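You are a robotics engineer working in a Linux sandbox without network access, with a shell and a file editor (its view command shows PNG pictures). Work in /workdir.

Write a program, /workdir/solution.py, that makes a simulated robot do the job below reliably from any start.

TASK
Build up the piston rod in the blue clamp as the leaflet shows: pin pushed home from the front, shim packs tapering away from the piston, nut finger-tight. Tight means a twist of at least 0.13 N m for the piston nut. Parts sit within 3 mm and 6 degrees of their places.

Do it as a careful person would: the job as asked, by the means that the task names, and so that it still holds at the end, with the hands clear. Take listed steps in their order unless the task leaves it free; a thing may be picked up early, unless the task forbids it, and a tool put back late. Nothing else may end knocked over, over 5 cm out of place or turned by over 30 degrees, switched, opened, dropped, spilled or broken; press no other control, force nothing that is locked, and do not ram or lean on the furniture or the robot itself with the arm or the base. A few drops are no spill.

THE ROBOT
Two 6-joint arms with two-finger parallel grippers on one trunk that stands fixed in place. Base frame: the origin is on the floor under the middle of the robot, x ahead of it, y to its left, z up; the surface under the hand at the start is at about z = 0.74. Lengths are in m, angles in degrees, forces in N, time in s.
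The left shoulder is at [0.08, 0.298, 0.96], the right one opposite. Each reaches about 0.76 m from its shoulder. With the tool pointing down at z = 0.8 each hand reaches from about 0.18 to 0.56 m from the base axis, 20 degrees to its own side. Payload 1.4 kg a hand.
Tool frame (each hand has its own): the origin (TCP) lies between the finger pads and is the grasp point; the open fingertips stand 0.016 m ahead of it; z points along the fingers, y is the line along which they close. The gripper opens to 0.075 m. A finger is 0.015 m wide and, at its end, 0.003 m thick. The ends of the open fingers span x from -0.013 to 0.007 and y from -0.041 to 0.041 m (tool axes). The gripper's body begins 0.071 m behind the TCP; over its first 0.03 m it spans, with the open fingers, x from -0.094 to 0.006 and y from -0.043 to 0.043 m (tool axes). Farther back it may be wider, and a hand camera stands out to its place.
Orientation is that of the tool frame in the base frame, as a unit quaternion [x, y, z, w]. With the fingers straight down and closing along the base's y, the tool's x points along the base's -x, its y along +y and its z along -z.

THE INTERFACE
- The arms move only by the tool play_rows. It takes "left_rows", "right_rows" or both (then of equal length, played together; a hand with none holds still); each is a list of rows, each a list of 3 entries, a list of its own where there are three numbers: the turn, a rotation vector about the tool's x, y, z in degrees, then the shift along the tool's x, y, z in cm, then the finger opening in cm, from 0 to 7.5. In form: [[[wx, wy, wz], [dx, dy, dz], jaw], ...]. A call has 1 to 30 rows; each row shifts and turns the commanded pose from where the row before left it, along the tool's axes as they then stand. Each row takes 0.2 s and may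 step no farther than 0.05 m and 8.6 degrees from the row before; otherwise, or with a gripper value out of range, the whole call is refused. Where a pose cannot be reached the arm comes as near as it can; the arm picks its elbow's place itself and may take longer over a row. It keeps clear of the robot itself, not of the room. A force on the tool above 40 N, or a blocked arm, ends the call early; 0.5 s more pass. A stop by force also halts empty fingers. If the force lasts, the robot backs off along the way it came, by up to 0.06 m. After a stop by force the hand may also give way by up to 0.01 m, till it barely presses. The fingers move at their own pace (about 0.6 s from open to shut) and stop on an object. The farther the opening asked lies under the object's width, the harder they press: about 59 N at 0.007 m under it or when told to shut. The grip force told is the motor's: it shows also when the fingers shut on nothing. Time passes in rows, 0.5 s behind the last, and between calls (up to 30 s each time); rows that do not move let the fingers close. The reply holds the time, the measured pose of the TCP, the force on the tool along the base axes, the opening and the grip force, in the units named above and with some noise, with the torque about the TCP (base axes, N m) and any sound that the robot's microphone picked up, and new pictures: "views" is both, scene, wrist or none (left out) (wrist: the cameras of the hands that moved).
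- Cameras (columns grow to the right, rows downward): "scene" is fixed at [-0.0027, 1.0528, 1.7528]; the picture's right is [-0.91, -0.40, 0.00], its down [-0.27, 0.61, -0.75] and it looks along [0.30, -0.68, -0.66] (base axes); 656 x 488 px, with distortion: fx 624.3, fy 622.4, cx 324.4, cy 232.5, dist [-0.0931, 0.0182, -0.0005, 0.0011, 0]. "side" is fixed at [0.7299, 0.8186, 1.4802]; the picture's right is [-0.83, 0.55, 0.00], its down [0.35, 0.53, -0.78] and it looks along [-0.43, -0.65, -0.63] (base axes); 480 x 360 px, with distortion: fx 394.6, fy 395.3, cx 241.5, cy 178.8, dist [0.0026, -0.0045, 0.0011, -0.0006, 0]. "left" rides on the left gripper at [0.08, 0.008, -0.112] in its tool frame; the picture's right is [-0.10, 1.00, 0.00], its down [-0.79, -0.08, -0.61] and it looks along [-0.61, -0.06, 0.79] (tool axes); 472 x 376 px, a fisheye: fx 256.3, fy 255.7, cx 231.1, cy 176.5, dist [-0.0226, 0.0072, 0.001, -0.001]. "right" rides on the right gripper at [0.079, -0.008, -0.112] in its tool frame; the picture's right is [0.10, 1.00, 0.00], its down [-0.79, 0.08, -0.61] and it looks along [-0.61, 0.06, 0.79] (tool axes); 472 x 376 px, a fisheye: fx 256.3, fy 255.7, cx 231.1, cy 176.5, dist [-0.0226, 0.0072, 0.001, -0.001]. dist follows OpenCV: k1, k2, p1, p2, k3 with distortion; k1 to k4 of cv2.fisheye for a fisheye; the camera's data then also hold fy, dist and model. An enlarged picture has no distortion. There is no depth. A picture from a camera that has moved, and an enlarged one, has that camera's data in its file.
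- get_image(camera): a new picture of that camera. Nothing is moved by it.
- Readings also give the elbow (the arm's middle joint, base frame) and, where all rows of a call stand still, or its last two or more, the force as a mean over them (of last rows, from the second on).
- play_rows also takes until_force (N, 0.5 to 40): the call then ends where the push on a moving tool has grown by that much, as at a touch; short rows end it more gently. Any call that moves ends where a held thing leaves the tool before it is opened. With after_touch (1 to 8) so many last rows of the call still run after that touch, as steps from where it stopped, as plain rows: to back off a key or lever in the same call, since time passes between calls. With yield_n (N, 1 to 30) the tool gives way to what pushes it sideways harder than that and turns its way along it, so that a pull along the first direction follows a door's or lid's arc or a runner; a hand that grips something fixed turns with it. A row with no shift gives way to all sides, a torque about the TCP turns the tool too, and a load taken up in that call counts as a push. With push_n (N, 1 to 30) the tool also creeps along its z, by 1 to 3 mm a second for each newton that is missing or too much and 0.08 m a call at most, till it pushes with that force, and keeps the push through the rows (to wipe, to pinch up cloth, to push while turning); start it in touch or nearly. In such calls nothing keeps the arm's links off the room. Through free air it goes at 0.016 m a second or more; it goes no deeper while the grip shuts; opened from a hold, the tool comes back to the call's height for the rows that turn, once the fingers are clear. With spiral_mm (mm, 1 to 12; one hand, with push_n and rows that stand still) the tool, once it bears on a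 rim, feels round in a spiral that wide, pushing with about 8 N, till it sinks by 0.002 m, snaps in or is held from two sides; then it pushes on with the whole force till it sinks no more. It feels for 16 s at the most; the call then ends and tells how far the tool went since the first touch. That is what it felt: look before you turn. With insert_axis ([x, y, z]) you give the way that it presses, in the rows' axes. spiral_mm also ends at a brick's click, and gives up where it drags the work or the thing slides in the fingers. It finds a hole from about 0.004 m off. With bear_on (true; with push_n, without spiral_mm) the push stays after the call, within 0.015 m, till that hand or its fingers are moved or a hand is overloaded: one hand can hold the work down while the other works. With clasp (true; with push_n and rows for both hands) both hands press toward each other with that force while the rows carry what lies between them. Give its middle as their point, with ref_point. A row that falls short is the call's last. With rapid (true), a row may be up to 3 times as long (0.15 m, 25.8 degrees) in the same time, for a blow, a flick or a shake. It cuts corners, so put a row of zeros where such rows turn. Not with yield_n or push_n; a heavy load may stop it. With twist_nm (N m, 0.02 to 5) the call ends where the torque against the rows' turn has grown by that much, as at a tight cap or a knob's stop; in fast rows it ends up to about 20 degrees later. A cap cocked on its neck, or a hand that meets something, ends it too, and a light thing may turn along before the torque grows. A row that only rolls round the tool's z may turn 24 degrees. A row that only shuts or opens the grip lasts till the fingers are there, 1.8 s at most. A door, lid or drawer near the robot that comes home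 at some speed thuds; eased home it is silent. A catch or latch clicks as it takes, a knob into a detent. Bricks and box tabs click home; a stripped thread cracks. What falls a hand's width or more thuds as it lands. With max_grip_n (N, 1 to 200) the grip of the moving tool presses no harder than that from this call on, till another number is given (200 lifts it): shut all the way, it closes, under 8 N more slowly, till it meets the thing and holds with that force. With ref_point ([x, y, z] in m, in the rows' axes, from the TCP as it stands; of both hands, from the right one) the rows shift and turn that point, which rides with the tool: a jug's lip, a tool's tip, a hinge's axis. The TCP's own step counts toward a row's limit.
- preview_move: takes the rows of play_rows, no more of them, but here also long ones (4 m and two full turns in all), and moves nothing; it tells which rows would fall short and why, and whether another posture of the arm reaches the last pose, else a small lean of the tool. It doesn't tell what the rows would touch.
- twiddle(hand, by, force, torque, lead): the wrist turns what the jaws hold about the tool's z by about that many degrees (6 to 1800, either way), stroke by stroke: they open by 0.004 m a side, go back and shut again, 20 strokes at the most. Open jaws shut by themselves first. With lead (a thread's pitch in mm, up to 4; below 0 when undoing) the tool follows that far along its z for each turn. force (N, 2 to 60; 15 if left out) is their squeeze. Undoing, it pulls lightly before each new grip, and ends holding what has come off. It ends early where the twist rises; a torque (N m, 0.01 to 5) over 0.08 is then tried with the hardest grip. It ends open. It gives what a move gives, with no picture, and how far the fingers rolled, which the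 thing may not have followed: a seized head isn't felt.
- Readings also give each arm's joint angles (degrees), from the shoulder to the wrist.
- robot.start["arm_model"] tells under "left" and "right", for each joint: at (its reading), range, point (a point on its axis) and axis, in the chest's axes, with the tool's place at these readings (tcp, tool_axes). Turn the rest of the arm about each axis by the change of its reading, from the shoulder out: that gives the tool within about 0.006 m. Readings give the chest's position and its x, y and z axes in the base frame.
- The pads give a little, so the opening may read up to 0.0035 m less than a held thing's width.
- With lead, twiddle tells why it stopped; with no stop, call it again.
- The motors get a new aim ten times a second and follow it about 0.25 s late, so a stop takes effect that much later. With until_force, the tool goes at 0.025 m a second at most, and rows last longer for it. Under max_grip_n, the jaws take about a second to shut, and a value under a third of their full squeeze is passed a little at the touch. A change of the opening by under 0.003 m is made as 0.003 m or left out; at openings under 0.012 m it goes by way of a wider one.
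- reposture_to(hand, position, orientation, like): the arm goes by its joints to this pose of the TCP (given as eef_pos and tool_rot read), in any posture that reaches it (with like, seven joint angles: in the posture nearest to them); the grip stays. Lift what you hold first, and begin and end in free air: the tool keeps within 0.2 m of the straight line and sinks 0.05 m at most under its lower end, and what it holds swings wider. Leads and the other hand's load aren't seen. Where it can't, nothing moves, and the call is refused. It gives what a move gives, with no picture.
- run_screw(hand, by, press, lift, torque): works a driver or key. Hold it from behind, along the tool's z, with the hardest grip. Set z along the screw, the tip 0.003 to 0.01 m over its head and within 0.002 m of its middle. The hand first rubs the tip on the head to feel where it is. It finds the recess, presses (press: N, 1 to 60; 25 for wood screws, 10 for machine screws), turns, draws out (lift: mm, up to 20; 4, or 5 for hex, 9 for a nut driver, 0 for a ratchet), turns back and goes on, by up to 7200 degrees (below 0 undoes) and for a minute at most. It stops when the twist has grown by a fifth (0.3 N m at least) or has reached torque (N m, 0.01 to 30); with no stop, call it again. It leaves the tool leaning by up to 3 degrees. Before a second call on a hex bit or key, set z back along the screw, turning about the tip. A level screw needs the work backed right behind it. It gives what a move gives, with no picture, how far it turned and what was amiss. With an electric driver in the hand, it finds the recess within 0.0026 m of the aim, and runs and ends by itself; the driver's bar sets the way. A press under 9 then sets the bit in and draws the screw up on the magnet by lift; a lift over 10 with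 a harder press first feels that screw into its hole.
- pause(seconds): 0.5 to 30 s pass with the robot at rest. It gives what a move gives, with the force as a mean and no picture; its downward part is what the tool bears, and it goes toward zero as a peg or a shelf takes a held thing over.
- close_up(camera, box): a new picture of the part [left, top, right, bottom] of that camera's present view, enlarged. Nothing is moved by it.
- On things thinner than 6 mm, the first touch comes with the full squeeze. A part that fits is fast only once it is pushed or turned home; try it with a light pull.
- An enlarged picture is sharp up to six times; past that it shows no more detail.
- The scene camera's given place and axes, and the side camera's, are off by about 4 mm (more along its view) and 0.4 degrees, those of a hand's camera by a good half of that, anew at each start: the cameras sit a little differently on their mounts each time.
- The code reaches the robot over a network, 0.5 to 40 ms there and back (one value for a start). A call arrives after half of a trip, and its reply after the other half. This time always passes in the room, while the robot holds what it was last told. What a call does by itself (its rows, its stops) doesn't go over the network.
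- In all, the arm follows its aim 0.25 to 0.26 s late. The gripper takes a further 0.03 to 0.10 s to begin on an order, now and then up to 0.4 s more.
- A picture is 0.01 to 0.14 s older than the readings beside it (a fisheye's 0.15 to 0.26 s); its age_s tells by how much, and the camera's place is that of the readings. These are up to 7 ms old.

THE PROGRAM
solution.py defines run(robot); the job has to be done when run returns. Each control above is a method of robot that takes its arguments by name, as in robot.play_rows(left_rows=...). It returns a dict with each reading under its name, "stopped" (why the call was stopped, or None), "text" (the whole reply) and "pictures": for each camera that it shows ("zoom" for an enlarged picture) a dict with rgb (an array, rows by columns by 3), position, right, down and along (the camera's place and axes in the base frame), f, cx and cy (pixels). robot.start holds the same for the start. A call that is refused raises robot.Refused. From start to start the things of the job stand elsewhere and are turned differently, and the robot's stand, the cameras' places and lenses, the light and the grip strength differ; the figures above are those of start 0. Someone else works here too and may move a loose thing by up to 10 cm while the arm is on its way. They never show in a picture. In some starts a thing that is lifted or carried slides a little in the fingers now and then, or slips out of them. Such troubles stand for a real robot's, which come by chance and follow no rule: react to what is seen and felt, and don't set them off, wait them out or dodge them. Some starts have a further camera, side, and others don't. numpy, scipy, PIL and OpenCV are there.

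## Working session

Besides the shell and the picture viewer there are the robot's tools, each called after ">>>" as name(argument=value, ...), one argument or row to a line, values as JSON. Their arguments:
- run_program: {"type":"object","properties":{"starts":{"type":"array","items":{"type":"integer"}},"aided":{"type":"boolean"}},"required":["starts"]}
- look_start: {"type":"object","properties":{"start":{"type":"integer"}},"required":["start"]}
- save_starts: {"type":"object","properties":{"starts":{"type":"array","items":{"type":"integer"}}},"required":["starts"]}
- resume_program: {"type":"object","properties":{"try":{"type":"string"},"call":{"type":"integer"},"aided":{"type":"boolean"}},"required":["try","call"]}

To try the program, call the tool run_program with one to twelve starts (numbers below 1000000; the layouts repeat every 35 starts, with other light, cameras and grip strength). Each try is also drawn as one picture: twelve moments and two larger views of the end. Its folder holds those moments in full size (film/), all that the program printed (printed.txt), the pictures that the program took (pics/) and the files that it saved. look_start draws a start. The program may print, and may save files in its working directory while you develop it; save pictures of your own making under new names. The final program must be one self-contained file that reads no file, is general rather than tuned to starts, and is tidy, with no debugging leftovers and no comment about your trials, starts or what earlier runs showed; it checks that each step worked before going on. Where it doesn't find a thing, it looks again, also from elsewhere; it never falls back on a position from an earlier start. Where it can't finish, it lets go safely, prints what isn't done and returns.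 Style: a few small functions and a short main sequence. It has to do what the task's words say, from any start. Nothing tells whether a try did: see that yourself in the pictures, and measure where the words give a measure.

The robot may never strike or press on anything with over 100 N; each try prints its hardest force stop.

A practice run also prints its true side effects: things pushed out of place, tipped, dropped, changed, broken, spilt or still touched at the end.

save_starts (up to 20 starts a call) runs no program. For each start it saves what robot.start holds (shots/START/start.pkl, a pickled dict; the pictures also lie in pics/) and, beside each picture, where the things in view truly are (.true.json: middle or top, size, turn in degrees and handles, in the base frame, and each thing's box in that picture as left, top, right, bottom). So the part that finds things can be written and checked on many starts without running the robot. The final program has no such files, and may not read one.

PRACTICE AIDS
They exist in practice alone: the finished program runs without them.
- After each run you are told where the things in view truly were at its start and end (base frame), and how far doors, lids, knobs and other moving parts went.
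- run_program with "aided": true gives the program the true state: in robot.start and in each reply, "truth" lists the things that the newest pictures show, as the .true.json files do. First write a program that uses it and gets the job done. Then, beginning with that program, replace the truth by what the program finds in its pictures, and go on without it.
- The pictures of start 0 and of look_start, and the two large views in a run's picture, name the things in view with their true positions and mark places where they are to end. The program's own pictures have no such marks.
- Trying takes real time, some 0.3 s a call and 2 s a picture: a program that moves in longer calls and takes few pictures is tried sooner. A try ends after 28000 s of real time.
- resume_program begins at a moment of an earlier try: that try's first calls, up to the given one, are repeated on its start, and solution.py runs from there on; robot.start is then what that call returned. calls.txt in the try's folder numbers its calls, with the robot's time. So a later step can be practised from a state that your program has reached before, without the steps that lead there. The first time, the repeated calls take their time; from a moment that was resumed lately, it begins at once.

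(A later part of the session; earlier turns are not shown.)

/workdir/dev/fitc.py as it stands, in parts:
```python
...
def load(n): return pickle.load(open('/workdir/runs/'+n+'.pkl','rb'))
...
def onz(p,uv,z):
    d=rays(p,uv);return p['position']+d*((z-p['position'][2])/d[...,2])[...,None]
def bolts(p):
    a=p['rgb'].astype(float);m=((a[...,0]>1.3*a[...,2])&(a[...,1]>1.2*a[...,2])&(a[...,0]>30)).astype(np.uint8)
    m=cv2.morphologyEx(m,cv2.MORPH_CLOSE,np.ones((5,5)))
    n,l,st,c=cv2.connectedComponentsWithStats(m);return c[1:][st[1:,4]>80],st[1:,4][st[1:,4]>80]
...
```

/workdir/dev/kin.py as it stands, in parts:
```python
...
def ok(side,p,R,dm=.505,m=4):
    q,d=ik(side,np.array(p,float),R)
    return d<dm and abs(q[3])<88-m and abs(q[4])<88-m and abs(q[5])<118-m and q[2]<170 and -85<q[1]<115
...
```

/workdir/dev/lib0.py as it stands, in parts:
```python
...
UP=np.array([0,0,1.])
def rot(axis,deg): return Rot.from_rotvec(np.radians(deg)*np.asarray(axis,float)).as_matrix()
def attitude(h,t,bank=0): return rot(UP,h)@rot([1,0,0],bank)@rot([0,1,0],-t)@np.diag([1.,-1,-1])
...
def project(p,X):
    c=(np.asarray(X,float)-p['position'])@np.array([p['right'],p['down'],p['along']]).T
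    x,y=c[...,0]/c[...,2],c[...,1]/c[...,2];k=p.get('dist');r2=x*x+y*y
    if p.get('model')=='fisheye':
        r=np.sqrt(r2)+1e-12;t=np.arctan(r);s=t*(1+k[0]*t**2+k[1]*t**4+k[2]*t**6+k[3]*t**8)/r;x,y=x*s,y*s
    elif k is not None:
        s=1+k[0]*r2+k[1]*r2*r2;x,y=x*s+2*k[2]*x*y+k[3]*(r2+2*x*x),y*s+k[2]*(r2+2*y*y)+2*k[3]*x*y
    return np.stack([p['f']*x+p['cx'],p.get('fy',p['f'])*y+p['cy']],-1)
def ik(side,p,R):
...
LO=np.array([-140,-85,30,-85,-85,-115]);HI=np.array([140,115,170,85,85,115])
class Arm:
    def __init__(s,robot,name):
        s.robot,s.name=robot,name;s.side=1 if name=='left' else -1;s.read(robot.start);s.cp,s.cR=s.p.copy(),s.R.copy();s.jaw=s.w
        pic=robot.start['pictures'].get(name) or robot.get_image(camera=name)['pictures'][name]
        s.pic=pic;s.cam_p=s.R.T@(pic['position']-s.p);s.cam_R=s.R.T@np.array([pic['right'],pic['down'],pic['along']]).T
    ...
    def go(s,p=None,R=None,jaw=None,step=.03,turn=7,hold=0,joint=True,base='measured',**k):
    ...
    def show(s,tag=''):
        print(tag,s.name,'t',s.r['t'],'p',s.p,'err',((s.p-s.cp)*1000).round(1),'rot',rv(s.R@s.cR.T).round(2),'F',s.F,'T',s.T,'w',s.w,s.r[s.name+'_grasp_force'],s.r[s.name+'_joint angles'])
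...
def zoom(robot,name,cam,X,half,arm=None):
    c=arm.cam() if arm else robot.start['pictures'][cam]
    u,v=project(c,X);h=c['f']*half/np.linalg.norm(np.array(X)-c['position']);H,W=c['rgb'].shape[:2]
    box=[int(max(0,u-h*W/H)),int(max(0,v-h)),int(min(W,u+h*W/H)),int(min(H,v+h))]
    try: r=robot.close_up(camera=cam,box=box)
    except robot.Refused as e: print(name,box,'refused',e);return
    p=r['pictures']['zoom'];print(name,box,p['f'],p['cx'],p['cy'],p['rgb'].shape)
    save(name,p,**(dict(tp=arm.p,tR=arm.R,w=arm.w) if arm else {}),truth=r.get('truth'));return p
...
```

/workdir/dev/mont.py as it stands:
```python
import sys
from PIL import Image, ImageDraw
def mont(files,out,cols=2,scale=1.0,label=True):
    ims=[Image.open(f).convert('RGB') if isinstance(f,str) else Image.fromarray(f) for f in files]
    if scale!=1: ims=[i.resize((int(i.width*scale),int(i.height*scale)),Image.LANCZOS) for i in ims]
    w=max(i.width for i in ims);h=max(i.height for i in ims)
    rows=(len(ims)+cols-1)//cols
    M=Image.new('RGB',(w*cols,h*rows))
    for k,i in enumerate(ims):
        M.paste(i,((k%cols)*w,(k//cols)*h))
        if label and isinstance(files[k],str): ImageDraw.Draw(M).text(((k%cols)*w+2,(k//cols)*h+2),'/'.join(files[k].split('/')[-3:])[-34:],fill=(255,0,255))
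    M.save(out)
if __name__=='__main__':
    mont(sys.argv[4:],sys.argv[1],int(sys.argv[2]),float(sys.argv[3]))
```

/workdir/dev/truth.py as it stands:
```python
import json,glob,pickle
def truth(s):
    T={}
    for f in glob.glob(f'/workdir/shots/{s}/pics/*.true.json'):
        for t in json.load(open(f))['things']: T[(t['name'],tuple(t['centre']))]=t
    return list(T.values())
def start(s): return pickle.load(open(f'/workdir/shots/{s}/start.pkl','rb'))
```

```bash
cd /workdir/dev; cat > bund.py <<'E'
from fitc import *
def circle(c,r,n=24,ax=2):
    a=np.arange(n)*2*np.pi/n;u,v=np.eye(3)[(ax+1)%3],np.eye(3)[(ax+2)%3]
    return np.array(c)+r*(np.outer(np.cos(a),u)+np.outer(np.sin(a),v)),np.outer(-np.sin(a),u)+np.outer(np.cos(a),v)
def seg(a,b,n=10):
    a,b=np.array(a,float),np.array(b,float);t=np.linspace(.1,.9,n)[:,None];return a+(b-a)*t,np.tile((b-a)/np.linalg.norm(b-a),(n,1))
def rect(a,b,z,n=10):
    c=[(a,b,z),(-a,b,z),(-a,-b,z),(a,-b,z)];return [seg(c[i],c[i-1],n) for i in range(4)]
names='ba bb br bz c d H e f hz hr pz'.split()
D0=np.array([.04,.06,.008,.009,.022,.028,.058,.0105,.0125,.045,.0045,.008])
def model(D,eye):
    ba,bb,br,bz,c,d,H,e,f,hz,hr,pz=D
    L=[circle((i*ba,j*bb,bz),br) for i in(1,-1) for j in(1,-1)]+rect(c,d,H)+rect(e,f,H)+rect(.05,.07,pz)+[circle((-c,0,hz),hr,ax=0)]
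    L+=[seg((i*c,j*d,pz),(i*c,j*d,H)) for i in(1,-1) for j in(1,-1)]+rect(c,d,pz)
    return np.vstack([l[0] for l in L]),np.vstack([l[1] for l in L])
def visible(X,eye,D):
    c,d,H=D[4]-.0004,D[5]-.0004,D[6]-.0004
    t=np.linspace(0,.1,200)[:,None,None];u=eye-X;u/=np.linalg.norm(u,axis=1)[:,None];P=X+t*u
    return ~((abs(P[...,0])<c)&(abs(P[...,1])<d)&(P[...,2]<H)).any(0)
def find(img,uv,n,reach):
    s=np.arange(-reach-1,reach+1.01,.5);P=(uv[:,None]+s[None,:,None]*n[:,None]).astype(np.float32)
    v=cv2.remap(img,P[...,0],P[...,1],cv2.INTER_LINEAR,borderMode=cv2.BORDER_REPLICATE);g=np.linalg.norm(v[:,2:]-v[:,:-2],axis=2);s=s[1:-1]
    k=np.clip(np.argmax(g*np.exp(-.5*(s/reach)**2),1),1,len(s)-2);i=np.arange(len(uv));a,b,c=g[i,k-1],g[i,k],g[i,k+1]
    return s[k]+np.clip(.25*(a-c)/np.minimum(a-2*b+c,-1e-6),-.5,.5),b
def posed(p,x):
    Q=Rot.from_rotvec(x[:3]).as_matrix();return dict(p,position=p['position']+x[3:],right=Q@p['right'],down=Q@p['down'],along=Q@p['along'])
if __name__=='__main__':
    P=[load(f'006_start0/cl{i}') for i in range(6)]+[load('006_start0/clhole'),load('004_start0/b45_z'),load('004_start0/b45_z2')]
    O=np.array([.478,.082,.74]);xs=[]
    for k,p in enumerate(P):
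        p['img']=cv2.GaussianBlur(np.sqrt(p['rgb'].astype(np.float32)),(0,0),.8)
        if k in(6,8):xs.append(xs[-1].copy());continue
        c,a=bolts(p);c=c[a>(600 if k in(1,2,3) else 0)];X=onz(p,c,.751);M=np.sign(X-O)*[.04,.06,0]+O+[0,0,.011]
        xs.append(least_squares(lambda x:np.r_[(project(posed(p,x),M)-c).ravel(),x[:3]*20,x[3:]*200],np.zeros(6)).x)
    D=D0.copy()
    for reach in(12,8,6,4,3,2.5,2,2):
        obs=[]
        for p,x in zip(P,xs):
            q=posed(p,x);X,T=model(D,0);uv=project(q,X+O);t=project(q,X+O+T*1e-4)-uv;n=t[:,::-1]*[1,-1]/np.linalg.norm(t,axis=1)[:,None]
            s,g=find(p['img'],uv,n,reach*p['f']/600);m=visible(X,q['position']-O,D)&(uv>5).all(1)&(uv<466).all(1)&(g>.35)
            obs.append((m,(uv+s[:,None]*n)[m],n[m]))
        def res(z):
            X=model(z[:12],0)[0]+O
            return np.concatenate([((project(posed(p,z[12+6*i:18+6*i]),X[m])-e)*n).sum(1) for i,(p,(m,e,n)) in enumerate(zip(P,obs))]+[(z[:12]-D0)*100,[(z[11]-.008)*1e5]])
        z=least_squares(res,np.r_[D,np.ravel(xs)],loss='cauchy',f_scale=reach/4,x_scale='jac').x;D=z[:12];xs=list(z[12:].reshape(-1,6))
    print(dict(zip(names,(D*1000).round(2).tolist())),np.median(abs(res(z))))
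    ims=[]
    for p,x in zip(P,xs):
        Q=Rot.from_rotvec(x[:3]).as_matrix();tcp=p['position']+x[3:]+Q@(p['tp']-p['position'])
        print('rot',np.degrees(x[:3]).round(2),'tool',(p['tR'].T@np.degrees(x[:3])).round(2),'cam',(x[3:]*1000).round(1),'tcp',((tcp-p['tp'])*1000).round(1),ik(1,p['tp'],p['tR']).round(0))
        q=posed(p,x);X=model(D,0)[0];im=p['rgb'].copy()
        for u in project(q,X+O)[visible(X,q['position']-O,D)]:cv2.circle(im,(int(u[0]*16),int(u[1]*16)),14,(255,0,0),-1,shift=4)
        ims.append(im)
    from mont import mont;mont([ims[i] for i in(0,2,3,4,5,6)],'../tmp/a.jpg',3,.85)
E
time python3 bund.py
```

```text
{'ba': 39.04, 'bb': 59.02, 'br': 7.43, 'bz': 10.96, 'c': 21.78, 'd': 27.75, 'H': 59.92, 'e': 10.39, 'f': 12.45, 'hz': 46.12, 'hr': 4.89, 'pz': 8.0} 0.22017888814276168
rot [0.73 0.5  0.02] tool [-0.42 -0.63 -0.45] cam [-4.   0.4 -2.8] tcp [-5.1  2.1 -3.1] [ -6.  51.  80.  53. -45. -84.]
rot [ 0.72  0.54 -0.16] tool [-0.53 -0.67 -0.32] cam [-4.4 -2.  -3.2] tcp [-5.7 -0.3 -3.5] [ -3.  40.  69.  73. -45. -87.]
rot [0.78 0.64 0.06] tool [-0.36 -0.72 -0.61] cam [-4.   0.2 -2.4] tcp [-5.4  2.  -3. ] [ -4.  38.  94.  50. -55. -89.]
rot [0.68 0.28 0.51] tool [-0.55 -0.35 -0.62] cam [-3.1  3.6 -4.4] tcp [-4.1  5.5 -4.2] [-17.  47.  67.  69. -10. -67.]
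rot [0.9  0.19 0.37] tool [-0.89  0.42 -0.15] cam [-3.4  6.7 -3.5] tcp [-3.5  8.8 -4.4] [-26.  37.  86.  43.   3. -11.]
rot [0.86 0.21 0.43] tool [-0.88  0.43  0.1 ] cam [-3.8  7.6 -4.8] tcp [-3.6  9.2 -5.8] [-27.  26. 112.   7.   7. -10.]
rot [0.9  0.18 0.43] tool [-0.92  0.41  0.12] cam [-3.8  7.4 -5. ] tcp [-3.6  9.1 -6. ] [-27.  26. 112.   7.   7. -10.]
rot [0.83 0.59 0.08] tool [-0.46 -0.71 -0.57] cam [-3.5  0.7 -2.7] tcp [-4.8  2.7 -3.1] [ -6.  51.  78.  55. -44. -84.]
rot [1.16 0.4  0.06] tool [-0.38 -1.08 -0.46] cam [-4.1 -0.9 -2.7] tcp [-5.   1.9 -3.1] [ -6.  51.  78.  55. -44. -84.]
real	0m6.784s
user	0m12.593s
sys	0m0.118s
```

View /workdir/tmp/a.jpg

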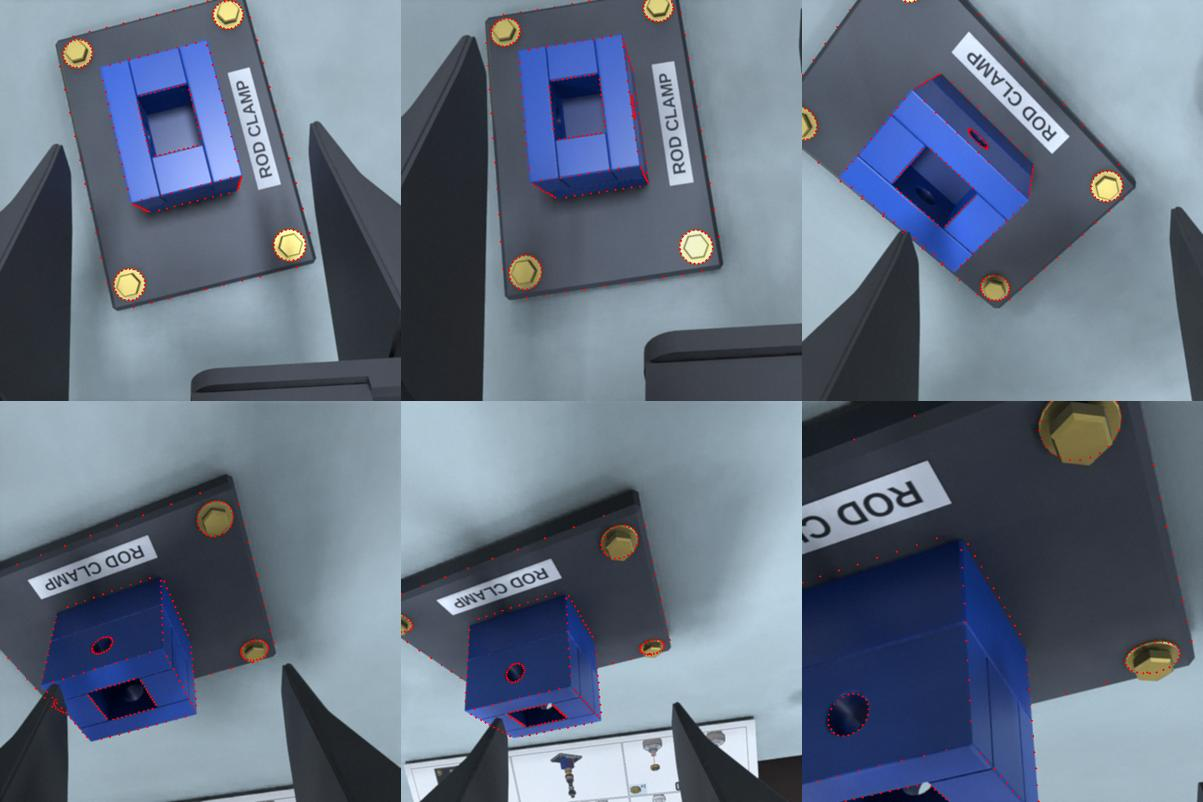

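```bash
cd /workdir
cd dev; cat > ortho.py <<'E'
from lib0 import *
import truth
from mont import mont
ims=[]
xs=np.arange(1.0,0.1,-.005);ys=np.arange(.8,-.55,-.005)
G=np.stack([*np.meshgrid(xs,ys,indexing='ij'),np.full((len(xs),len(ys)),0.745)],-1)
for s in range(35):
    d=truth.start(s);L=[]
    for c in('scene','side'):
        p=d['pictures'][c];uv=project(p,G).astype(np.float32);L.append(cv2.remap(p['rgb'],uv[...,0],uv[...,1],1))
    im=L[0].copy();cv2.putText(im,str(s),(2,14),0,.5,(255,0,255));ims.append(im)
mont(ims,'../tmp/a.jpg',5)
E
python3 ortho.py; python3 -c "
from kin import *
for r in (.36,.45,.5,.55,.58):
    print('r',r,end=': ')
    for t in (50,40,-20,-30,-45,-60,-75):
        H=[h for h in range(0,360,2) if ok(1,[.06+r,.3,.98],attitude(h,t)) and (t<0 or h<=180)]
        print(t,(min(H),max(H)) if H else None,end='; ')
    print()
"
```

```text
r 0.36: 50 (50, 84); 40 (50, 88); -20 (84, 276); -30 (90, 270); -45 (96, 264); -60 (102, 258); -75 (108, 252); 
r 0.45: 50 (56, 78); 40 (54, 80); -20 (112, 248); -30 (106, 254); -45 (104, 256); -60 (104, 256); -75 (108, 252); 
r 0.5: 50 (58, 74); 40 (56, 72); -20 None; -30 (126, 234); -45 (112, 248); -60 (108, 252); -75 (108, 252); 
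r 0.55: 50 (60, 66); 40 (58, 62); -20 None; -30 None; -45 (130, 230); -60 (118, 242); -75 (112, 248); 
r 0.58: 50 None; 40 None; -20 None; -30 None; -45 (144, 216); -60 (124, 236); -75 (116, 244); 
```

View /workdir/tmp/a.jpg

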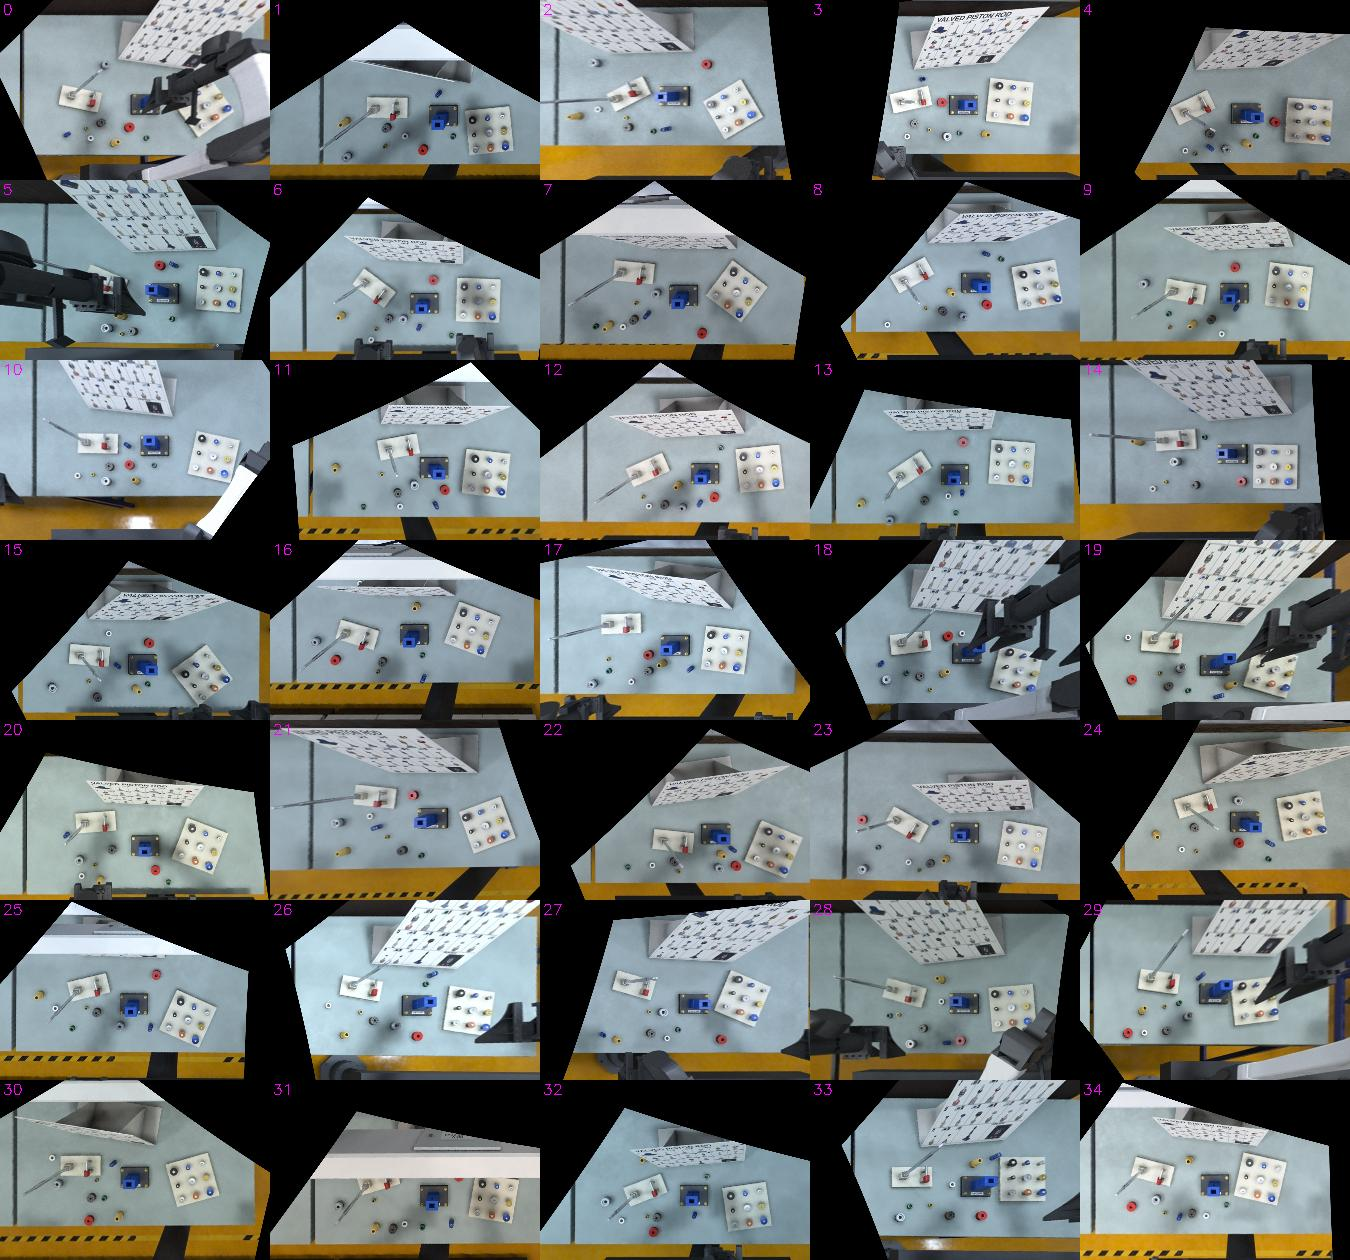

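```bash
cd /workdir
cd dev; cat > e3.py <<'E'
def feasible(side,p,R):
    q=ik(side,p,R);return (q>LO+2).all() and (q<HI-2).all()
def run(robot):
    L,Rr=Arm(robot,'left'),Arm(robot,'right')
    sc=robot.start['pictures']['scene']
    if abs(sc['position'][1]-1.0528)<.001:
        Rr.go([.25,-.45,1.0],attitude(150,-20))
        for name,ax in(('y',1),('x',0)):
            best=None
            for P in([.35,.15,1.05],[.4,.1,1.05],[.3,.2,1.1],[.4,.2,1.12]):
                v=sc['position']-P;v/=np.linalg.norm(v)
                for sg in(1,-1):
                    for a in range(0,360,10):
                        z=np.cross(v,UP);z=rot(v,a)@z/np.linalg.norm(z)
                        R=np.array([np.cross(sg*v,z),sg*v,z]).T if ax==1 else np.array([sg*v,np.cross(z,sg*v),z]).T
                        if feasible(1,np.array(P),R) and z[2]<.3:
                            c=abs(ik(1,np.array(P),R)[3:]).max()
                            if best is None or c<best[0]:best=(c,np.array(P),R)
            L.go(best[1],best[2],jaw=.03,hold=3);L.show()
            zoom(robot,'side_'+name,'scene',L.p-L.R[:,2]*.1,.16);zoom(robot,'tip_'+name,'scene',L.p-L.R[:,2]*.03,.055)
            pickle.dump((L.p,L.R,L.w),open(f'pose_{name}.pkl','wb'))
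    xs=np.arange(.25,.7,.002);ys=np.arange(-.2,.25,.002);G=np.stack([*np.meshgrid(xs,ys,indexing='ij'),np.full((len(xs),len(ys)),0.785)],-1);m=0
    for p in robot.start['pictures'].values():
        uv=project(p,G).astype(np.float32);im=cv2.remap(p['rgb'],uv[...,0],uv[...,1],1).astype(float)
        m=m+cv2.blur(((im[...,2]>1.8*im[...,0])&(im[...,2]>1.4*im[...,1])&(im[...,2]>40)).astype(np.float32),(25,29))
    C=G.reshape(-1,3)[np.argmax(m)];print('clamp',C);C[2]=.765
    rng=np.random.default_rng(1)
    for A,B in((L,Rr),(Rr,L)):
        B.go(B.p+[0,0,.04],attitude(180,-20));B.go([.25,.5*B.side,1.04],attitude(180+40*B.side,-30))
        A.go(A.p+[0,0,.04],attitude(180,-25),jaw=.075,hold=2)
        zoom(robot,f'{A.name}_tips',A.name,A.p+A.R[:,2]*.016,.055,A)
        Q=[]
        while len(Q)<22:
            P=np.array([rng.uniform(.2,.6),rng.uniform(-.1,.35)*A.side,rng.uniform(.85,1.05)]);R=attitude(rng.uniform(0,360),rng.uniform(-45,55),rng.uniform(-15,15))
            c=(R@A.cam_R).T@(C-P-R@A.cam_p)
            if c[2]<.15 or np.linalg.norm(c)>.40 or abs(c[0]/c[2])>.35 or not -.45<c[1]/c[2]<.02 or not feasible(A.side,P,R):continue
            if A.side==1 and P[2]<1.01 and max(P[1]+.05,(P-R[:,2]*.2)[1])>C[1]+.12:continue
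            Q.append((P,R))
        Q.sort(key=lambda a:ik(A.side,*a)[5])
        for k,(P,R) in enumerate(Q):
            if A.side==1:
                def high(P,R):
                    for dz in np.arange(max(0,1.03-P[2]),-.001,-.01):
                        if feasible(1,P+[0,0,dz],R):return P+[0,0,dz]
                    return P
                A.go(high(A.p,A.R),A.R);A.go(high(P,R),R,step=.045,turn=8)
            A.go(P,R,hold=2,step=.045,turn=8)
            zoom(robot,f'{A.name}{k:02}',A.name,C,.095,A)
        A.go(A.p+[0,0,.03])
E
cat lib0.py e3.py > ../solution.py
```

```text
(no output)
```

>>> run_program(
  starts=[0,1,10,16],
)

```text
start 0: the program ran to its end; ended at 166 s after 147 calls; force stops 0; side effects: none; picture: runs/007_start0/film.png
truly, at the start (base frame, m): eyed piston rod middle [0.516, 0.453, 0.852], turned -101.0 degrees; clamp pin middle [0.497, 0.355, 0.772], turned -101.0 degrees; bump washer middle [0.486, -0.106, 0.763], turned -54.0 degrees; bump rubber middle [0.287, 0.233, 0.755], turned -47.0 degrees; end cover middle [0.366, 0.159, 0.746], turned 50.0 degrees; seal head middle [0.673, 0.283, 0.751], turned 22.0 degrees; rod seal middle [0.314, 0.071, 0.744], turned -46.0 degrees; seal keeper middle [0.411, -0.249, 0.763], turned -54.0 degrees; top-out spring middle [0.327, 0.471, 0.755], turned 113.0 degrees; spring collar middle [0.311, 0.351, 0.744], turned -98.0 degrees; stop plate middle [0.512, -0.265, 0.764], turned -54.0 degrees; small shim pack middle [0.528, -0.164, 0.763], turned -54.0 degrees; large shim pack middle [0.454, -0.307, 0.763], turned -54.0 degrees; banded piston middle [0.388, 0.3, 0.747], turned 71.0 degrees; large shim pack middle [0.47, -0.206, 0.763], turned -54.0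 degrees; medium shim pack middle [0.369, -0.19, 0.763], turned -54.0 degrees
truly, at the end (base frame, m): eyed piston rod middle [0.516, 0.453, 0.852], turned -101.0 degrees; clamp pin middle [0.497, 0.355, 0.772], turned -101.0 degrees; bump washer middle [0.486, -0.106, 0.763], turned -54.0 degrees; bump rubber middle [0.287, 0.233, 0.755], turned -47.0 degrees; end cover middle [0.366, 0.159, 0.746], turned 50.0 degrees; seal head middle [0.673, 0.283, 0.751], turned 22.0 degrees; rod seal middle [0.314, 0.071, 0.744], turned -46.0 degrees; seal keeper middle [0.411, -0.249, 0.763], turned -54.0 degrees; top-out spring middle [0.327, 0.471, 0.755], turned 113.0 degrees; spring collar middle [0.311, 0.351, 0.744], turned -98.0 degrees; stop plate middle [0.512, -0.265, 0.764], turned -54.0 degrees; small shim pack middle [0.528, -0.164, 0.763], turned -54.0 degrees; large shim pack middle [0.454, -0.307, 0.763], turned -54.0 degrees; banded piston middle [0.388, 0.3, 0.747], turned 71.0 degrees; large shim pack middle [0.47, -0.206, 0.763], turned -54.0 degrees; medium shim pack middle [0.369, -0.19, 0.763], turned -54.0 degrees
34, 29, 311, 169] 569.1 261.1 443.0 (472, 472, 3)
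left05 [108, 80, 321, 249] 499.8 277.8 265.0 (472, 472, 3)
left06 [181, 30, 386, 194] 453.5 102.2 393.1 (472, 472, 3)
left07 [94, 41, 324, 225] 427.6 289.2 333.1 (472, 472, 3)
left08 [30, 0, 306, 213] 275.0 370.5 373.2 (472, 472, 3)
left09 [33, 51, 275, 244] 357.9 403.9 301.2 (472, 472, 3)
left10 [188, 28, 365, 169] 543.1 105.0 447.7 (472, 472, 3)
left11 [39, 0, 301, 181] 298.1 369.7 402.8 (472, 472, 3)
left12 [132, 70, 329, 227] 542.4 237.5 306.4 (472, 472, 3)
left13 [57, 34, 290, 219] 386.8 369.3 348.2 (472, 472, 3)
left14 [165, 54, 351, 202] 555.9 160.6 364.9 (472, 472, 3)
left15 [35, 0, 312, 202] 279.6 359.7 380.2 (472, 472, 3)
left16 [89, 0, 291, 153] 438.7 344.3 470.5 (472, 472, 3)
left17 [69, 0, 351, 200] 299.5 282.6 374.0 (472, 472, 3)
left18 [163, 22, 423, 229] 321.5 101.4 342.8 (472, 472, 3)
left19 [65, 78, 310, 272] 407.7 334.2 239.2 (472, 472, 3)
left20 [49, 24, 268, 199] 387.5 407.1 385.8 (472, 472, 3)
left21 [165, 9, 321, 133] 624.2 196.7 546.3 (472, 472, 3)
UNREACHABLE [0.3464 0.0541 1.0665] [-42.2338  21.473   58.0441  85.4008  13.2907 -40.4666]
right_tips [113, 57, 347, 243] 436.2 238.4 293.6 (472, 472, 3)
right00 [126, 0, 349, 154] 407.7 219.6 442.9 (472, 472, 3)
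right01 [38, 94, 256, 268] 421.7 428.7 224.6 (472, 472, 3)
right02 [64, 106, 227, 236] 602.4 481.4 252.6 (472, 472, 3)
right03 [202, 96, 387, 244] 553.6 65.1 254.1 (472, 472, 3)
right04 [61, 76, 245, 223] 519.4 441.8 309.5 (472, 472, 3)
right05 [92, 75, 321, 258] 453.3 294.7 259.2 (472, 472, 3)
right06 [183, 87, 350, 221] 648.4 128.8 303.1 (472, 472, 3)
right07 [167, 113, 323, 237] 729.6 190.9 240.5 (472, 472, 3)
right08 [152, 8, 314, 137] 599.6 229.8 529.0 (472, 472, 3)
right09 [175, 16, 329, 140] 639.4 166.9 532.4 (472, 472, 3)
right10 [195, 34, 349, 157] 646.6 103.4 483.8 (472, 472, 3)
right11 [206, 71, 406, 230] 473.0 49.3 302.6 (472, 472, 3)
right12 [86, 63, 256, 199] 586.5 410.1 367.3 (472, 472, 3)
right13 [196, 83, 365, 217] 622.5 89.9 314.1 (472, 472, 3)
right14 [122, 104, 287, 235] 675.7 317.5 257.2 (472, 472, 3)
right15 [128, 22, 287, 149] 624.5 311.5 503.8 (472, 472, 3)
right16 [169, 27, 406, 216] 373.7 105.9 357.4 (472, 472, 3)
right17 [79, 59, 281, 220] 489.9 367.0 329.6 (472, 472, 3)
right18 [226, 82, 387, 210] 614.1 12.8 328.4 (472, 472, 3)
right19 [166, 22, 373, 186] 454.0 136.7 409.1 (472, 472, 3)
right20 [175, 38, 372, 195] 494.1 123.3 387.4 (472, 472, 3)
right21 [92, 0, 362, 195] 321.6 245.1 378.8 (472, 472, 3)

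start 1: the program ran to its end; ended at 166 s after 142 calls; force stops 0; side effects: none; picture: runs/007_start1/film.png
truly, at the start (base frame, m): eyed piston rod middle [0.471, 0.256, 0.852], turned -91.0 degrees; clamp pin middle [0.471, 0.155, 0.772], turned -91.0 degrees; bump washer middle [0.421, -0.219, 0.763], turned -84.0 degrees; bump rubber middle [0.403, 0.407, 0.755], turned -39.0 degrees; end cover middle [0.262, 0.028, 0.746], turned -64.0 degrees; seal head middle [0.234, 0.396, 0.751], turned 117.0 degrees; rod seal middle [0.324, -0.117, 0.744], turned -105.0 degrees; seal keeper middle [0.285, -0.305, 0.763], turned -84.0 degrees; top-out spring middle [0.541, -0.049, 0.755], turned -131.0 degrees; spring collar middle [0.329, 0.117, 0.744], turned -11.0 degrees; stop plate middle [0.364, -0.369, 0.764], turned -84.0 degrees; small shim pack middle [0.428, -0.29, 0.763], turned -84.0 degrees; large shim pack middle [0.292, -0.377, 0.763], turned -84.0 degrees; banded piston middle [0.37, 0.209, 0.747], turned -121.0 degrees; large shim pack middle [0.356, -0.298, 0.763], turned -84.0 degrees; medium shim pack middle [0.277, -0.233, 0.763], turned -84.0 degrees
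truly, at the end (base frame, m): eyed piston rod middle [0.471, 0.256, 0.852], turned -91.0 degrees; clamp pin middle [0.471, 0.155, 0.772], turned -91.0 degrees; bump washer middle [0.421, -0.219, 0.763], turned -84.0 degrees; bump rubber middle [0.403, 0.407, 0.755], turned -39.0 degrees; end cover middle [0.262, 0.028, 0.746], turned -64.0 degrees; seal head middle [0.234, 0.396, 0.751], turned 117.0 degrees; rod seal middle [0.324, -0.117, 0.744], turned -105.0 degrees; seal keeper middle [0.285, -0.305, 0.763], turned -84.0 degrees; top-out spring middle [0.541, -0.049, 0.755], turned -131.0 degrees; spring collar middle [0.329, 0.117, 0.744], turned -11.0 degrees; stop plate middle [0.364, -0.369, 0.764], turned -84.0 degrees; small shim pack middle [0.428, -0.29, 0.763], turned -84.0 degrees; large shim pack middle [0.292, -0.377, 0.763], turned -84.0 degrees; banded piston middle [0.37, 0.209, 0.747], turned -121.0 degrees; large shim pack middle [0.356, -0.298, 0.763], turned -84.0 degrees; medium shim pack middle [0.277, -0.233, 0.763], turned -84.0 degrees
.0 (472, 472, 3)
left03 [126, 85, 279, 207] 717.5 329.4 333.8 (472, 472, 3)
left04 [25, 1, 286, 209] 282.3 397.1 381.5 (472, 472, 3)
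left05 [158, 51, 336, 192] 586.9 189.5 386.2 (472, 472, 3)
left06 [182, 92, 363, 237] 591.5 119.3 269.7 (472, 472, 3)
left07 [99, 45, 329, 228] 432.9 277.2 325.1 (472, 472, 3)
left08 [193, 20, 360, 153] 569.1 98.7 489.1 (472, 472, 3)
left09 [179, 93, 342, 223] 674.7 144.8 292.5 (472, 472, 3)
left10 [186, 70, 389, 231] 489.4 92.9 302.0 (472, 472, 3)
left11 [170, 43, 347, 183] 576.2 155.7 410.3 (472, 472, 3)
left12 [179, 86, 345, 219] 655.4 141.7 307.9 (472, 472, 3)
left13 [221, 12, 375, 135] 577.0 26.6 538.1 (472, 472, 3)
left14 [136, 2, 369, 188] 384.4 183.5 408.9 (472, 472, 3)
left15 [92, 1, 266, 140] 509.2 387.3 517.6 (472, 472, 3)
left16 [52, 0, 336, 206] 287.9 317.0 372.2 (472, 472, 3)
left17 [122, 45, 333, 213] 482.2 245.1 346.7 (472, 472, 3)
left18 [221, 82, 400, 225] 538.6 22.0 300.2 (472, 472, 3)
left19 [157, 19, 404, 216] 354.5 123.3 361.6 (472, 472, 3)
left20 [120, 21, 313, 175] 506.2 276.1 431.1 (472, 472, 3)
left21 [163, 39, 411, 237] 363.5 110.9 320.0 (472, 472, 3)
right_tips [114, 58, 348, 244] 436.8 236.0 291.4 (472, 472, 3)
right00 [171, 92, 387, 264] 476.4 118.9 232.0 (472, 472, 3)
right01 [90, 48, 275, 196] 534.2 369.9 381.6 (472, 472, 3)
right02 [97, 27, 321, 205] 428.8 290.5 371.5 (472, 472, 3)
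right03 [51, 0, 258, 164] 380.7 423.1 453.1 (472, 472, 3)
right04 [207, 27, 372, 158] 568.3 61.0 474.8 (472, 472, 3)
right05 [101, 77, 254, 200] 682.2 407.1 357.3 (472, 472, 3)
right06 [117, 0, 345, 174] 397.4 236.0 420.9 (472, 472, 3)
right07 [113, 97, 272, 224] 687.9 356.9 286.0 (472, 472, 3)
right08 [126, 70, 287, 199] 669.3 313.1 363.6 (472, 472, 3)
right09 [141, 18, 334, 171] 504.7 218.1 437.1 (472, 472, 3)
right10 [128, 84, 305, 226] 619.0 278.4 296.4 (472, 472, 3)
right11 [147, 13, 307, 141] 614.9 248.9 521.5 (472, 472, 3)
right12 [177, 87, 361, 234] 580.6 130.3 280.2 (472, 472, 3)
right13 [126, 35, 318, 188] 525.9 260.9 399.4 (472, 472, 3)
right14 [175, 2, 378, 163] 434.6 117.2 458.6 (472, 472, 3)
right15 [138, 98, 342, 260] 535.1 212.5 229.4 (472, 472, 3)
right16 [134, 69, 296, 197] 668.3 286.4 366.5 (472, 472, 3)
right17 [113, 46, 373, 253] 375.1 209.0 291.2 (472, 472, 3)
right18 [85, 29, 359, 247] 339.6 255.9 310.6 (472, 472, 3)
right19 [60, 33, 254, 187] 456.5 425.7 403.6 (472, 472, 3)
right20 [177, 20, 339, 149] 606.3 151.1 501.6 (472, 472, 3)
right21 [133, 58, 299, 190] 641.2 282.4 389.0 (472, 472, 3)

start 10: the program ran to its end; ended at 158 s after 142 calls; force stops 0; side effects: none; picture: runs/007_start10/film.png
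truly, at the start (base frame, m): eyed piston rod middle [0.592, 0.362, 0.852], turned -91.0 degrees; clamp pin middle [0.592, 0.262, 0.772], turned -91.0 degrees; bump washer middle [0.608, -0.209, 0.763], turned -103.0 degrees; bump rubber middle [0.405, 0.122, 0.755], turned 20.0 degrees; end cover middle [0.484, 0.156, 0.746], turned -135.0 degrees; seal head middle [0.401, 0.266, 0.751], turned 79.0 degrees; rod seal middle [0.484, 0.036, 0.744], turned 167.0 degrees; seal keeper middle [0.452, -0.248, 0.763], turned -103.0 degrees; top-out spring middle [0.579, 0.161, 0.755], turned -64.0 degrees; spring collar middle [0.432, 0.414, 0.744], turned -173.0 degrees; stop plate middle [0.507, -0.334, 0.764], turned -103.0 degrees; small shim pack middle [0.593, -0.28, 0.763], turned -103.0 degrees; large shim pack middle [0.436, -0.319, 0.763], turned -103.0 degrees; banded piston middle [0.477, 0.255, 0.747], turned -117.0 degrees; large shim pack middle [0.522, -0.264, 0.763], turned -103.0 degrees; medium shim pack middle [0.468, -0.178, 0.763], turned -103.0 degrees
truly, at the end (base frame, m): eyed piston rod middle [0.592, 0.362, 0.852], turned -91.0 degrees; clamp pin middle [0.592, 0.262, 0.772], turned -91.0 degrees; bump washer middle [0.608, -0.209, 0.763], turned -103.0 degrees; bump rubber middle [0.405, 0.122, 0.755], turned 20.0 degrees; end cover middle [0.484, 0.156, 0.746], turned -135.0 degrees; seal head middle [0.401, 0.266, 0.751], turned 79.0 degrees; rod seal middle [0.484, 0.036, 0.744], turned 167.0 degrees; seal keeper middle [0.452, -0.248, 0.763], turned -103.0 degrees; top-out spring middle [0.579, 0.161, 0.755], turned -64.0 degrees; spring collar middle [0.432, 0.414, 0.744], turned -173.0 degrees; stop plate middle [0.507, -0.334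, 0.764], turned -103.0 degrees; small shim pack middle [0.593, -0.28, 0.763], turned -103.0 degrees; large shim pack middle [0.436, -0.319, 0.763], turned -103.0 degrees; banded piston middle [0.477, 0.255, 0.747], turned -117.0 degrees; large shim pack middle [0.522, -0.264, 0.763], turned -103.0 degrees; medium shim pack middle [0.468, -0.178, 0.763], turned -103.0 degrees
.7 (472, 472, 3)
left03 [126, 63, 295, 197] 630.6 298.2 370.2 (472, 472, 3)
left04 [54, 53, 261, 218] 441.7 415.1 337.0 (472, 472, 3)
left05 [145, 92, 319, 231] 638.5 233.2 278.4 (472, 472, 3)
left06 [66, 31, 260, 186] 463.6 412.3 407.8 (472, 472, 3)
left07 [150, 73, 341, 225] 561.4 196.3 308.0 (472, 472, 3)
left08 [207, 66, 370, 196] 621.6 62.6 372.3 (472, 472, 3)
left09 [203, 17, 373, 152] 538.9 68.9 488.6 (472, 472, 3)
left10 [118, 83, 304, 231] 583.2 292.0 288.8 (472, 472, 3)
left11 [209, 113, 367, 239] 679.7 60.0 237.4 (472, 472, 3)
left12 [177, 89, 351, 228] 623.3 139.6 288.0 (472, 472, 3)
left13 [203, 34, 409, 199] 424.5 52.5 381.3 (472, 472, 3)
left14 [153, 2, 331, 144] 530.5 203.5 504.5 (472, 472, 3)
left15 [173, 80, 330, 205] 698.9 170.2 341.9 (472, 472, 3)
left16 [154, 57, 330, 197] 602.0 203.7 372.6 (472, 472, 3)
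left17 [142, 53, 344, 214] 512.4 204.2 341.7 (472, 472, 3)
left18 [165, 56, 394, 239] 422.9 121.6 303.4 (472, 472, 3)
left19 [213, 18, 372, 145] 574.7 47.2 510.8 (472, 472, 3)
left20 [219, 30, 398, 172] 491.7 26.2 436.0 (472, 472, 3)
left21 [135, 0, 369, 186] 380.5 184.8 411.9 (472, 472, 3)
right_tips [114, 57, 348, 244] 436.2 236.1 292.6 (472, 472, 3)
right00 [140, 66, 300, 193] 676.7 271.2 378.0 (472, 472, 3)
right01 [118, 31, 385, 243] 349.3 190.3 315.3 (472, 472, 3)
right02 [120, 15, 272, 137] 635.4 351.6 541.9 (472, 472, 3)
right03 [99, 18, 285, 165] 508.1 345.0 454.9 (472, 472, 3)
right04 [68, 73, 240, 210] 560.0 451.0 335.8 (472, 472, 3)
right05 [148, 114, 304, 238] 732.5 252.4 237.3 (472, 472, 3)
right06 [103, 32, 308, 196] 478.6 302.8 386.9 (472, 472, 3)
right07 [188, 38, 343, 162] 654.4 124.3 470.1 (472, 472, 3)
right08 [38, 0, 270, 168] 328.2 410.7 429.5 (472, 472, 3)
right09 [227, 28, 382, 152] 584.3 10.3 491.5 (472, 472, 3)
right10 [75, 58, 231, 182] 607.6 472.1 408.0 (472, 472, 3)
right11 [237, 59, 390, 181] 611.2 -14.4 409.5 (472, 472, 3)
right12 [165, 35, 404, 225] 380.1 113.2 338.9 (472, 472, 3)
right13 [202, 103, 368, 236] 642.5 75.3 257.2 (472, 472, 3)
right14 [167, 0, 424, 177] 302.2 94.2 408.5 (472, 472, 3)
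right15 [95, 0, 298, 154] 441.9 327.3 468.3 (472, 472, 3)
right16 [114, 80, 272, 206] 680.8 356.3 340.5 (472, 472, 3)
right17 [107, 0, 315, 165] 438.5 288.7 451.6 (472, 472, 3)
right18 [198, 109, 377, 252] 586.9 78.5 224.3 (472, 472, 3)
right19 [169, 70, 335, 203] 649.3 171.5 354.0 (472, 472, 3)
right20 [171, 1, 385, 172] 405.3 117.6 441.8 (472, 472, 3)
right21 [217, 78, 393, 218] 555.2 32.1 316.3 (472, 472, 3)

start 16: the program ran to its end; ended at 149 s after 140 calls; force stops 0; side effects: none; picture: runs/007_start16/film.png
truly, at the start (base frame, m): eyed piston rod middle [0.544, 0.411, 0.852], turned -107.0 degrees; clamp pin middle [0.516, 0.314, 0.772], turned -107.0 degrees; bump washer middle [0.646, -0.168, 0.763], turned -111.0 degrees; bump rubber middle [0.671, 0.067, 0.755], turned 162.0 degrees; end cover middle [0.404, 0.473, 0.746], turned -151.0 degrees; seal head middle [0.499, 0.566, 0.751], turned -126.0 degrees; rod seal middle [0.423, 0.041, 0.744], turned 39.0 degrees; seal keeper middle [0.486, -0.185, 0.763], turned -111.0 degrees; top-out spring middle [0.317, 0.032, 0.755], turned 32.0 degrees; spring collar middle [0.785, 0.348, 0.744], turned -148.0 degrees; stop plate middle [0.528, -0.277, 0.764], turned -111.0 degrees; small shim pack middle [0.621, -0.235, 0.763], turned -111.0 degrees; large shim pack middle [0.461, -0.252, 0.763], turned -111.0 degrees; banded piston middle [0.394, 0.239, 0.747], turned -67.0 degrees; large shim pack middle [0.554, -0.21, 0.763], turned -111.0 degrees; medium shim pack middle [0.512, -0.117, 0.763], turned -111.0 degrees
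truly, at the end (base frame, m): eyed piston rod middle [0.544, 0.411, 0.852], turned -107.0 degrees; clamp pin middle [0.516, 0.314, 0.772], turned -107.0 degrees; bump washer middle [0.646, -0.168, 0.763], turned -111.0 degrees; bump rubber middle [0.671, 0.067, 0.755], turned 162.0 degrees; end cover middle [0.404, 0.473, 0.746], turned -151.0 degrees; seal head middle [0.499, 0.566, 0.751], turned -126.0 degrees; rod seal middle [0.423, 0.041, 0.744], turned 39.0 degrees; seal keeper middle [0.486, -0.185, 0.763], turned -111.0 degrees; top-out spring middle [0.317, 0.032, 0.755], turned 32.0 degrees; spring collar middle [0.785, 0.348, 0.744], turned -148.0 degrees; stop plate middle [0.528, -0.277, 0.764], turned -111.0 degrees; small shim pack middle [0.621, -0.235, 0.763], turned -111.0 degrees; large shim pack middle [0.461, -0.252, 0.763], turned -111.0 degrees; banded piston middle [0.394, 0.239, 0.747], turned -67.0 degrees; large shim pack middle [0.554, -0.21, 0.763], turned -111.0 degrees; medium shim pack middle [0.512, -0.117, 0.763], turned -111.0 degrees
 (472, 472, 3)
left06 [71, 34, 306, 221] 397.6 335.9 344.8 (472, 472, 3)
left07 [67, 96, 280, 266] 472.5 376.1 224.4 (472, 472, 3)
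left08 [205, 59, 369, 189] 612.9 67.7 391.7 (472, 472, 3)
left09 [84, 8, 308, 187] 401.6 322.5 411.6 (472, 472, 3)
left10 [53, 10, 308, 213] 330.7 349.4 370.6 (472, 472, 3)
left11 [163, 99, 344, 243] 610.4 171.9 251.4 (472, 472, 3)
left12 [164, 69, 325, 197] 674.2 193.4 367.0 (472, 472, 3)
left13 [104, 65, 319, 236] 483.4 285.1 298.1 (472, 472, 3)
left14 [151, 0, 388, 181] 363.8 144.2 416.8 (472, 472, 3)
left15 [94, 66, 294, 225] 514.7 333.0 315.0 (472, 472, 3)
left16 [202, 73, 374, 211] 592.6 71.6 335.7 (472, 472, 3)
left17 [85, 14, 354, 229] 334.8 261.9 342.3 (472, 472, 3)
left18 [136, 0, 327, 152] 488.8 234.6 478.0 (472, 472, 3)
left19 [128, 0, 396, 189] 315.4 166.1 390.7 (472, 472, 3)
left20 [89, 33, 347, 239] 368.8 265.5 318.3 (472, 472, 3)
left21 [140, 55, 296, 179] 683.3 278.4 418.4 (472, 472, 3)
UNREACHABLE [0.5195 0.1597 1.0438] [-23.7647  41.7182  34.6585  89.673    4.4495  90.6499]
UNREACHABLE [0.5195 0.1597 1.0538] [-17.5372  51.5104  13.77    95.5801   5.9154 -16.5391]
right_tips [115, 57, 348, 243] 438.5 234.9 293.8 (472, 472, 3)
right00 [162, 86, 349, 235] 579.5 168.0 279.4 (472, 472, 3)
right01 [234, 69, 391, 194] 607.2 -7.1 372.9 (472, 472, 3)
right02 [56, 80, 271, 251] 450.4 397.2 263.1 (472, 472, 3)
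right03 [188, 74, 351, 204] 652.6 117.6 349.3 (472, 472, 3)
right04 [152, 92, 312, 220] 700.0 232.9 298.4 (472, 472, 3)
right05 [192, 37, 391, 196] 466.9 80.4 386.1 (472, 472, 3)
right06 [90, 22, 248, 149] 583.5 427.2 502.0 (472, 472, 3)
right07 [122, 41, 278, 165] 656.4 336.1 460.1 (472, 472, 3)
right08 [101, 11, 346, 206] 374.5 253.8 373.8 (472, 472, 3)
right09 [192, 101, 376, 248] 573.7 90.9 241.4 (472, 472, 3)
right10 [133, 0, 345, 151] 432.5 215.1 456.6 (472, 472, 3)
right11 [221, 65, 395, 204] 546.3 22.9 354.1 (472, 472, 3)
right12 [219, 101, 401, 246] 541.4 26.3 244.3 (472, 472, 3)
right13 [100, 23, 283, 168] 523.2 347.7 448.8 (472, 472, 3)
right14 [176, 66, 380, 229] 494.4 115.7 309.3 (472, 472, 3)
right15 [98, 86, 275, 228] 598.8 363.1 291.7 (472, 472, 3)
right16 [175, 52, 356, 197] 565.5 138.0 377.6 (472, 472, 3)
right17 [172, 73, 363, 226] 548.6 137.0 307.8 (472, 472, 3)
right18 [212, 69, 389, 210] 551.9 43.9 339.5 (472, 472, 3)
right19 [231, 27, 389, 154] 559.6 0.1 484.3 (472, 472, 3)
right20 [122, 46, 289, 179] 619.0 314.1 421.1 (472, 472, 3)
right21 [154, 0, 409, 199] 320.9 121.9 392.5 (472, 472, 3)
```

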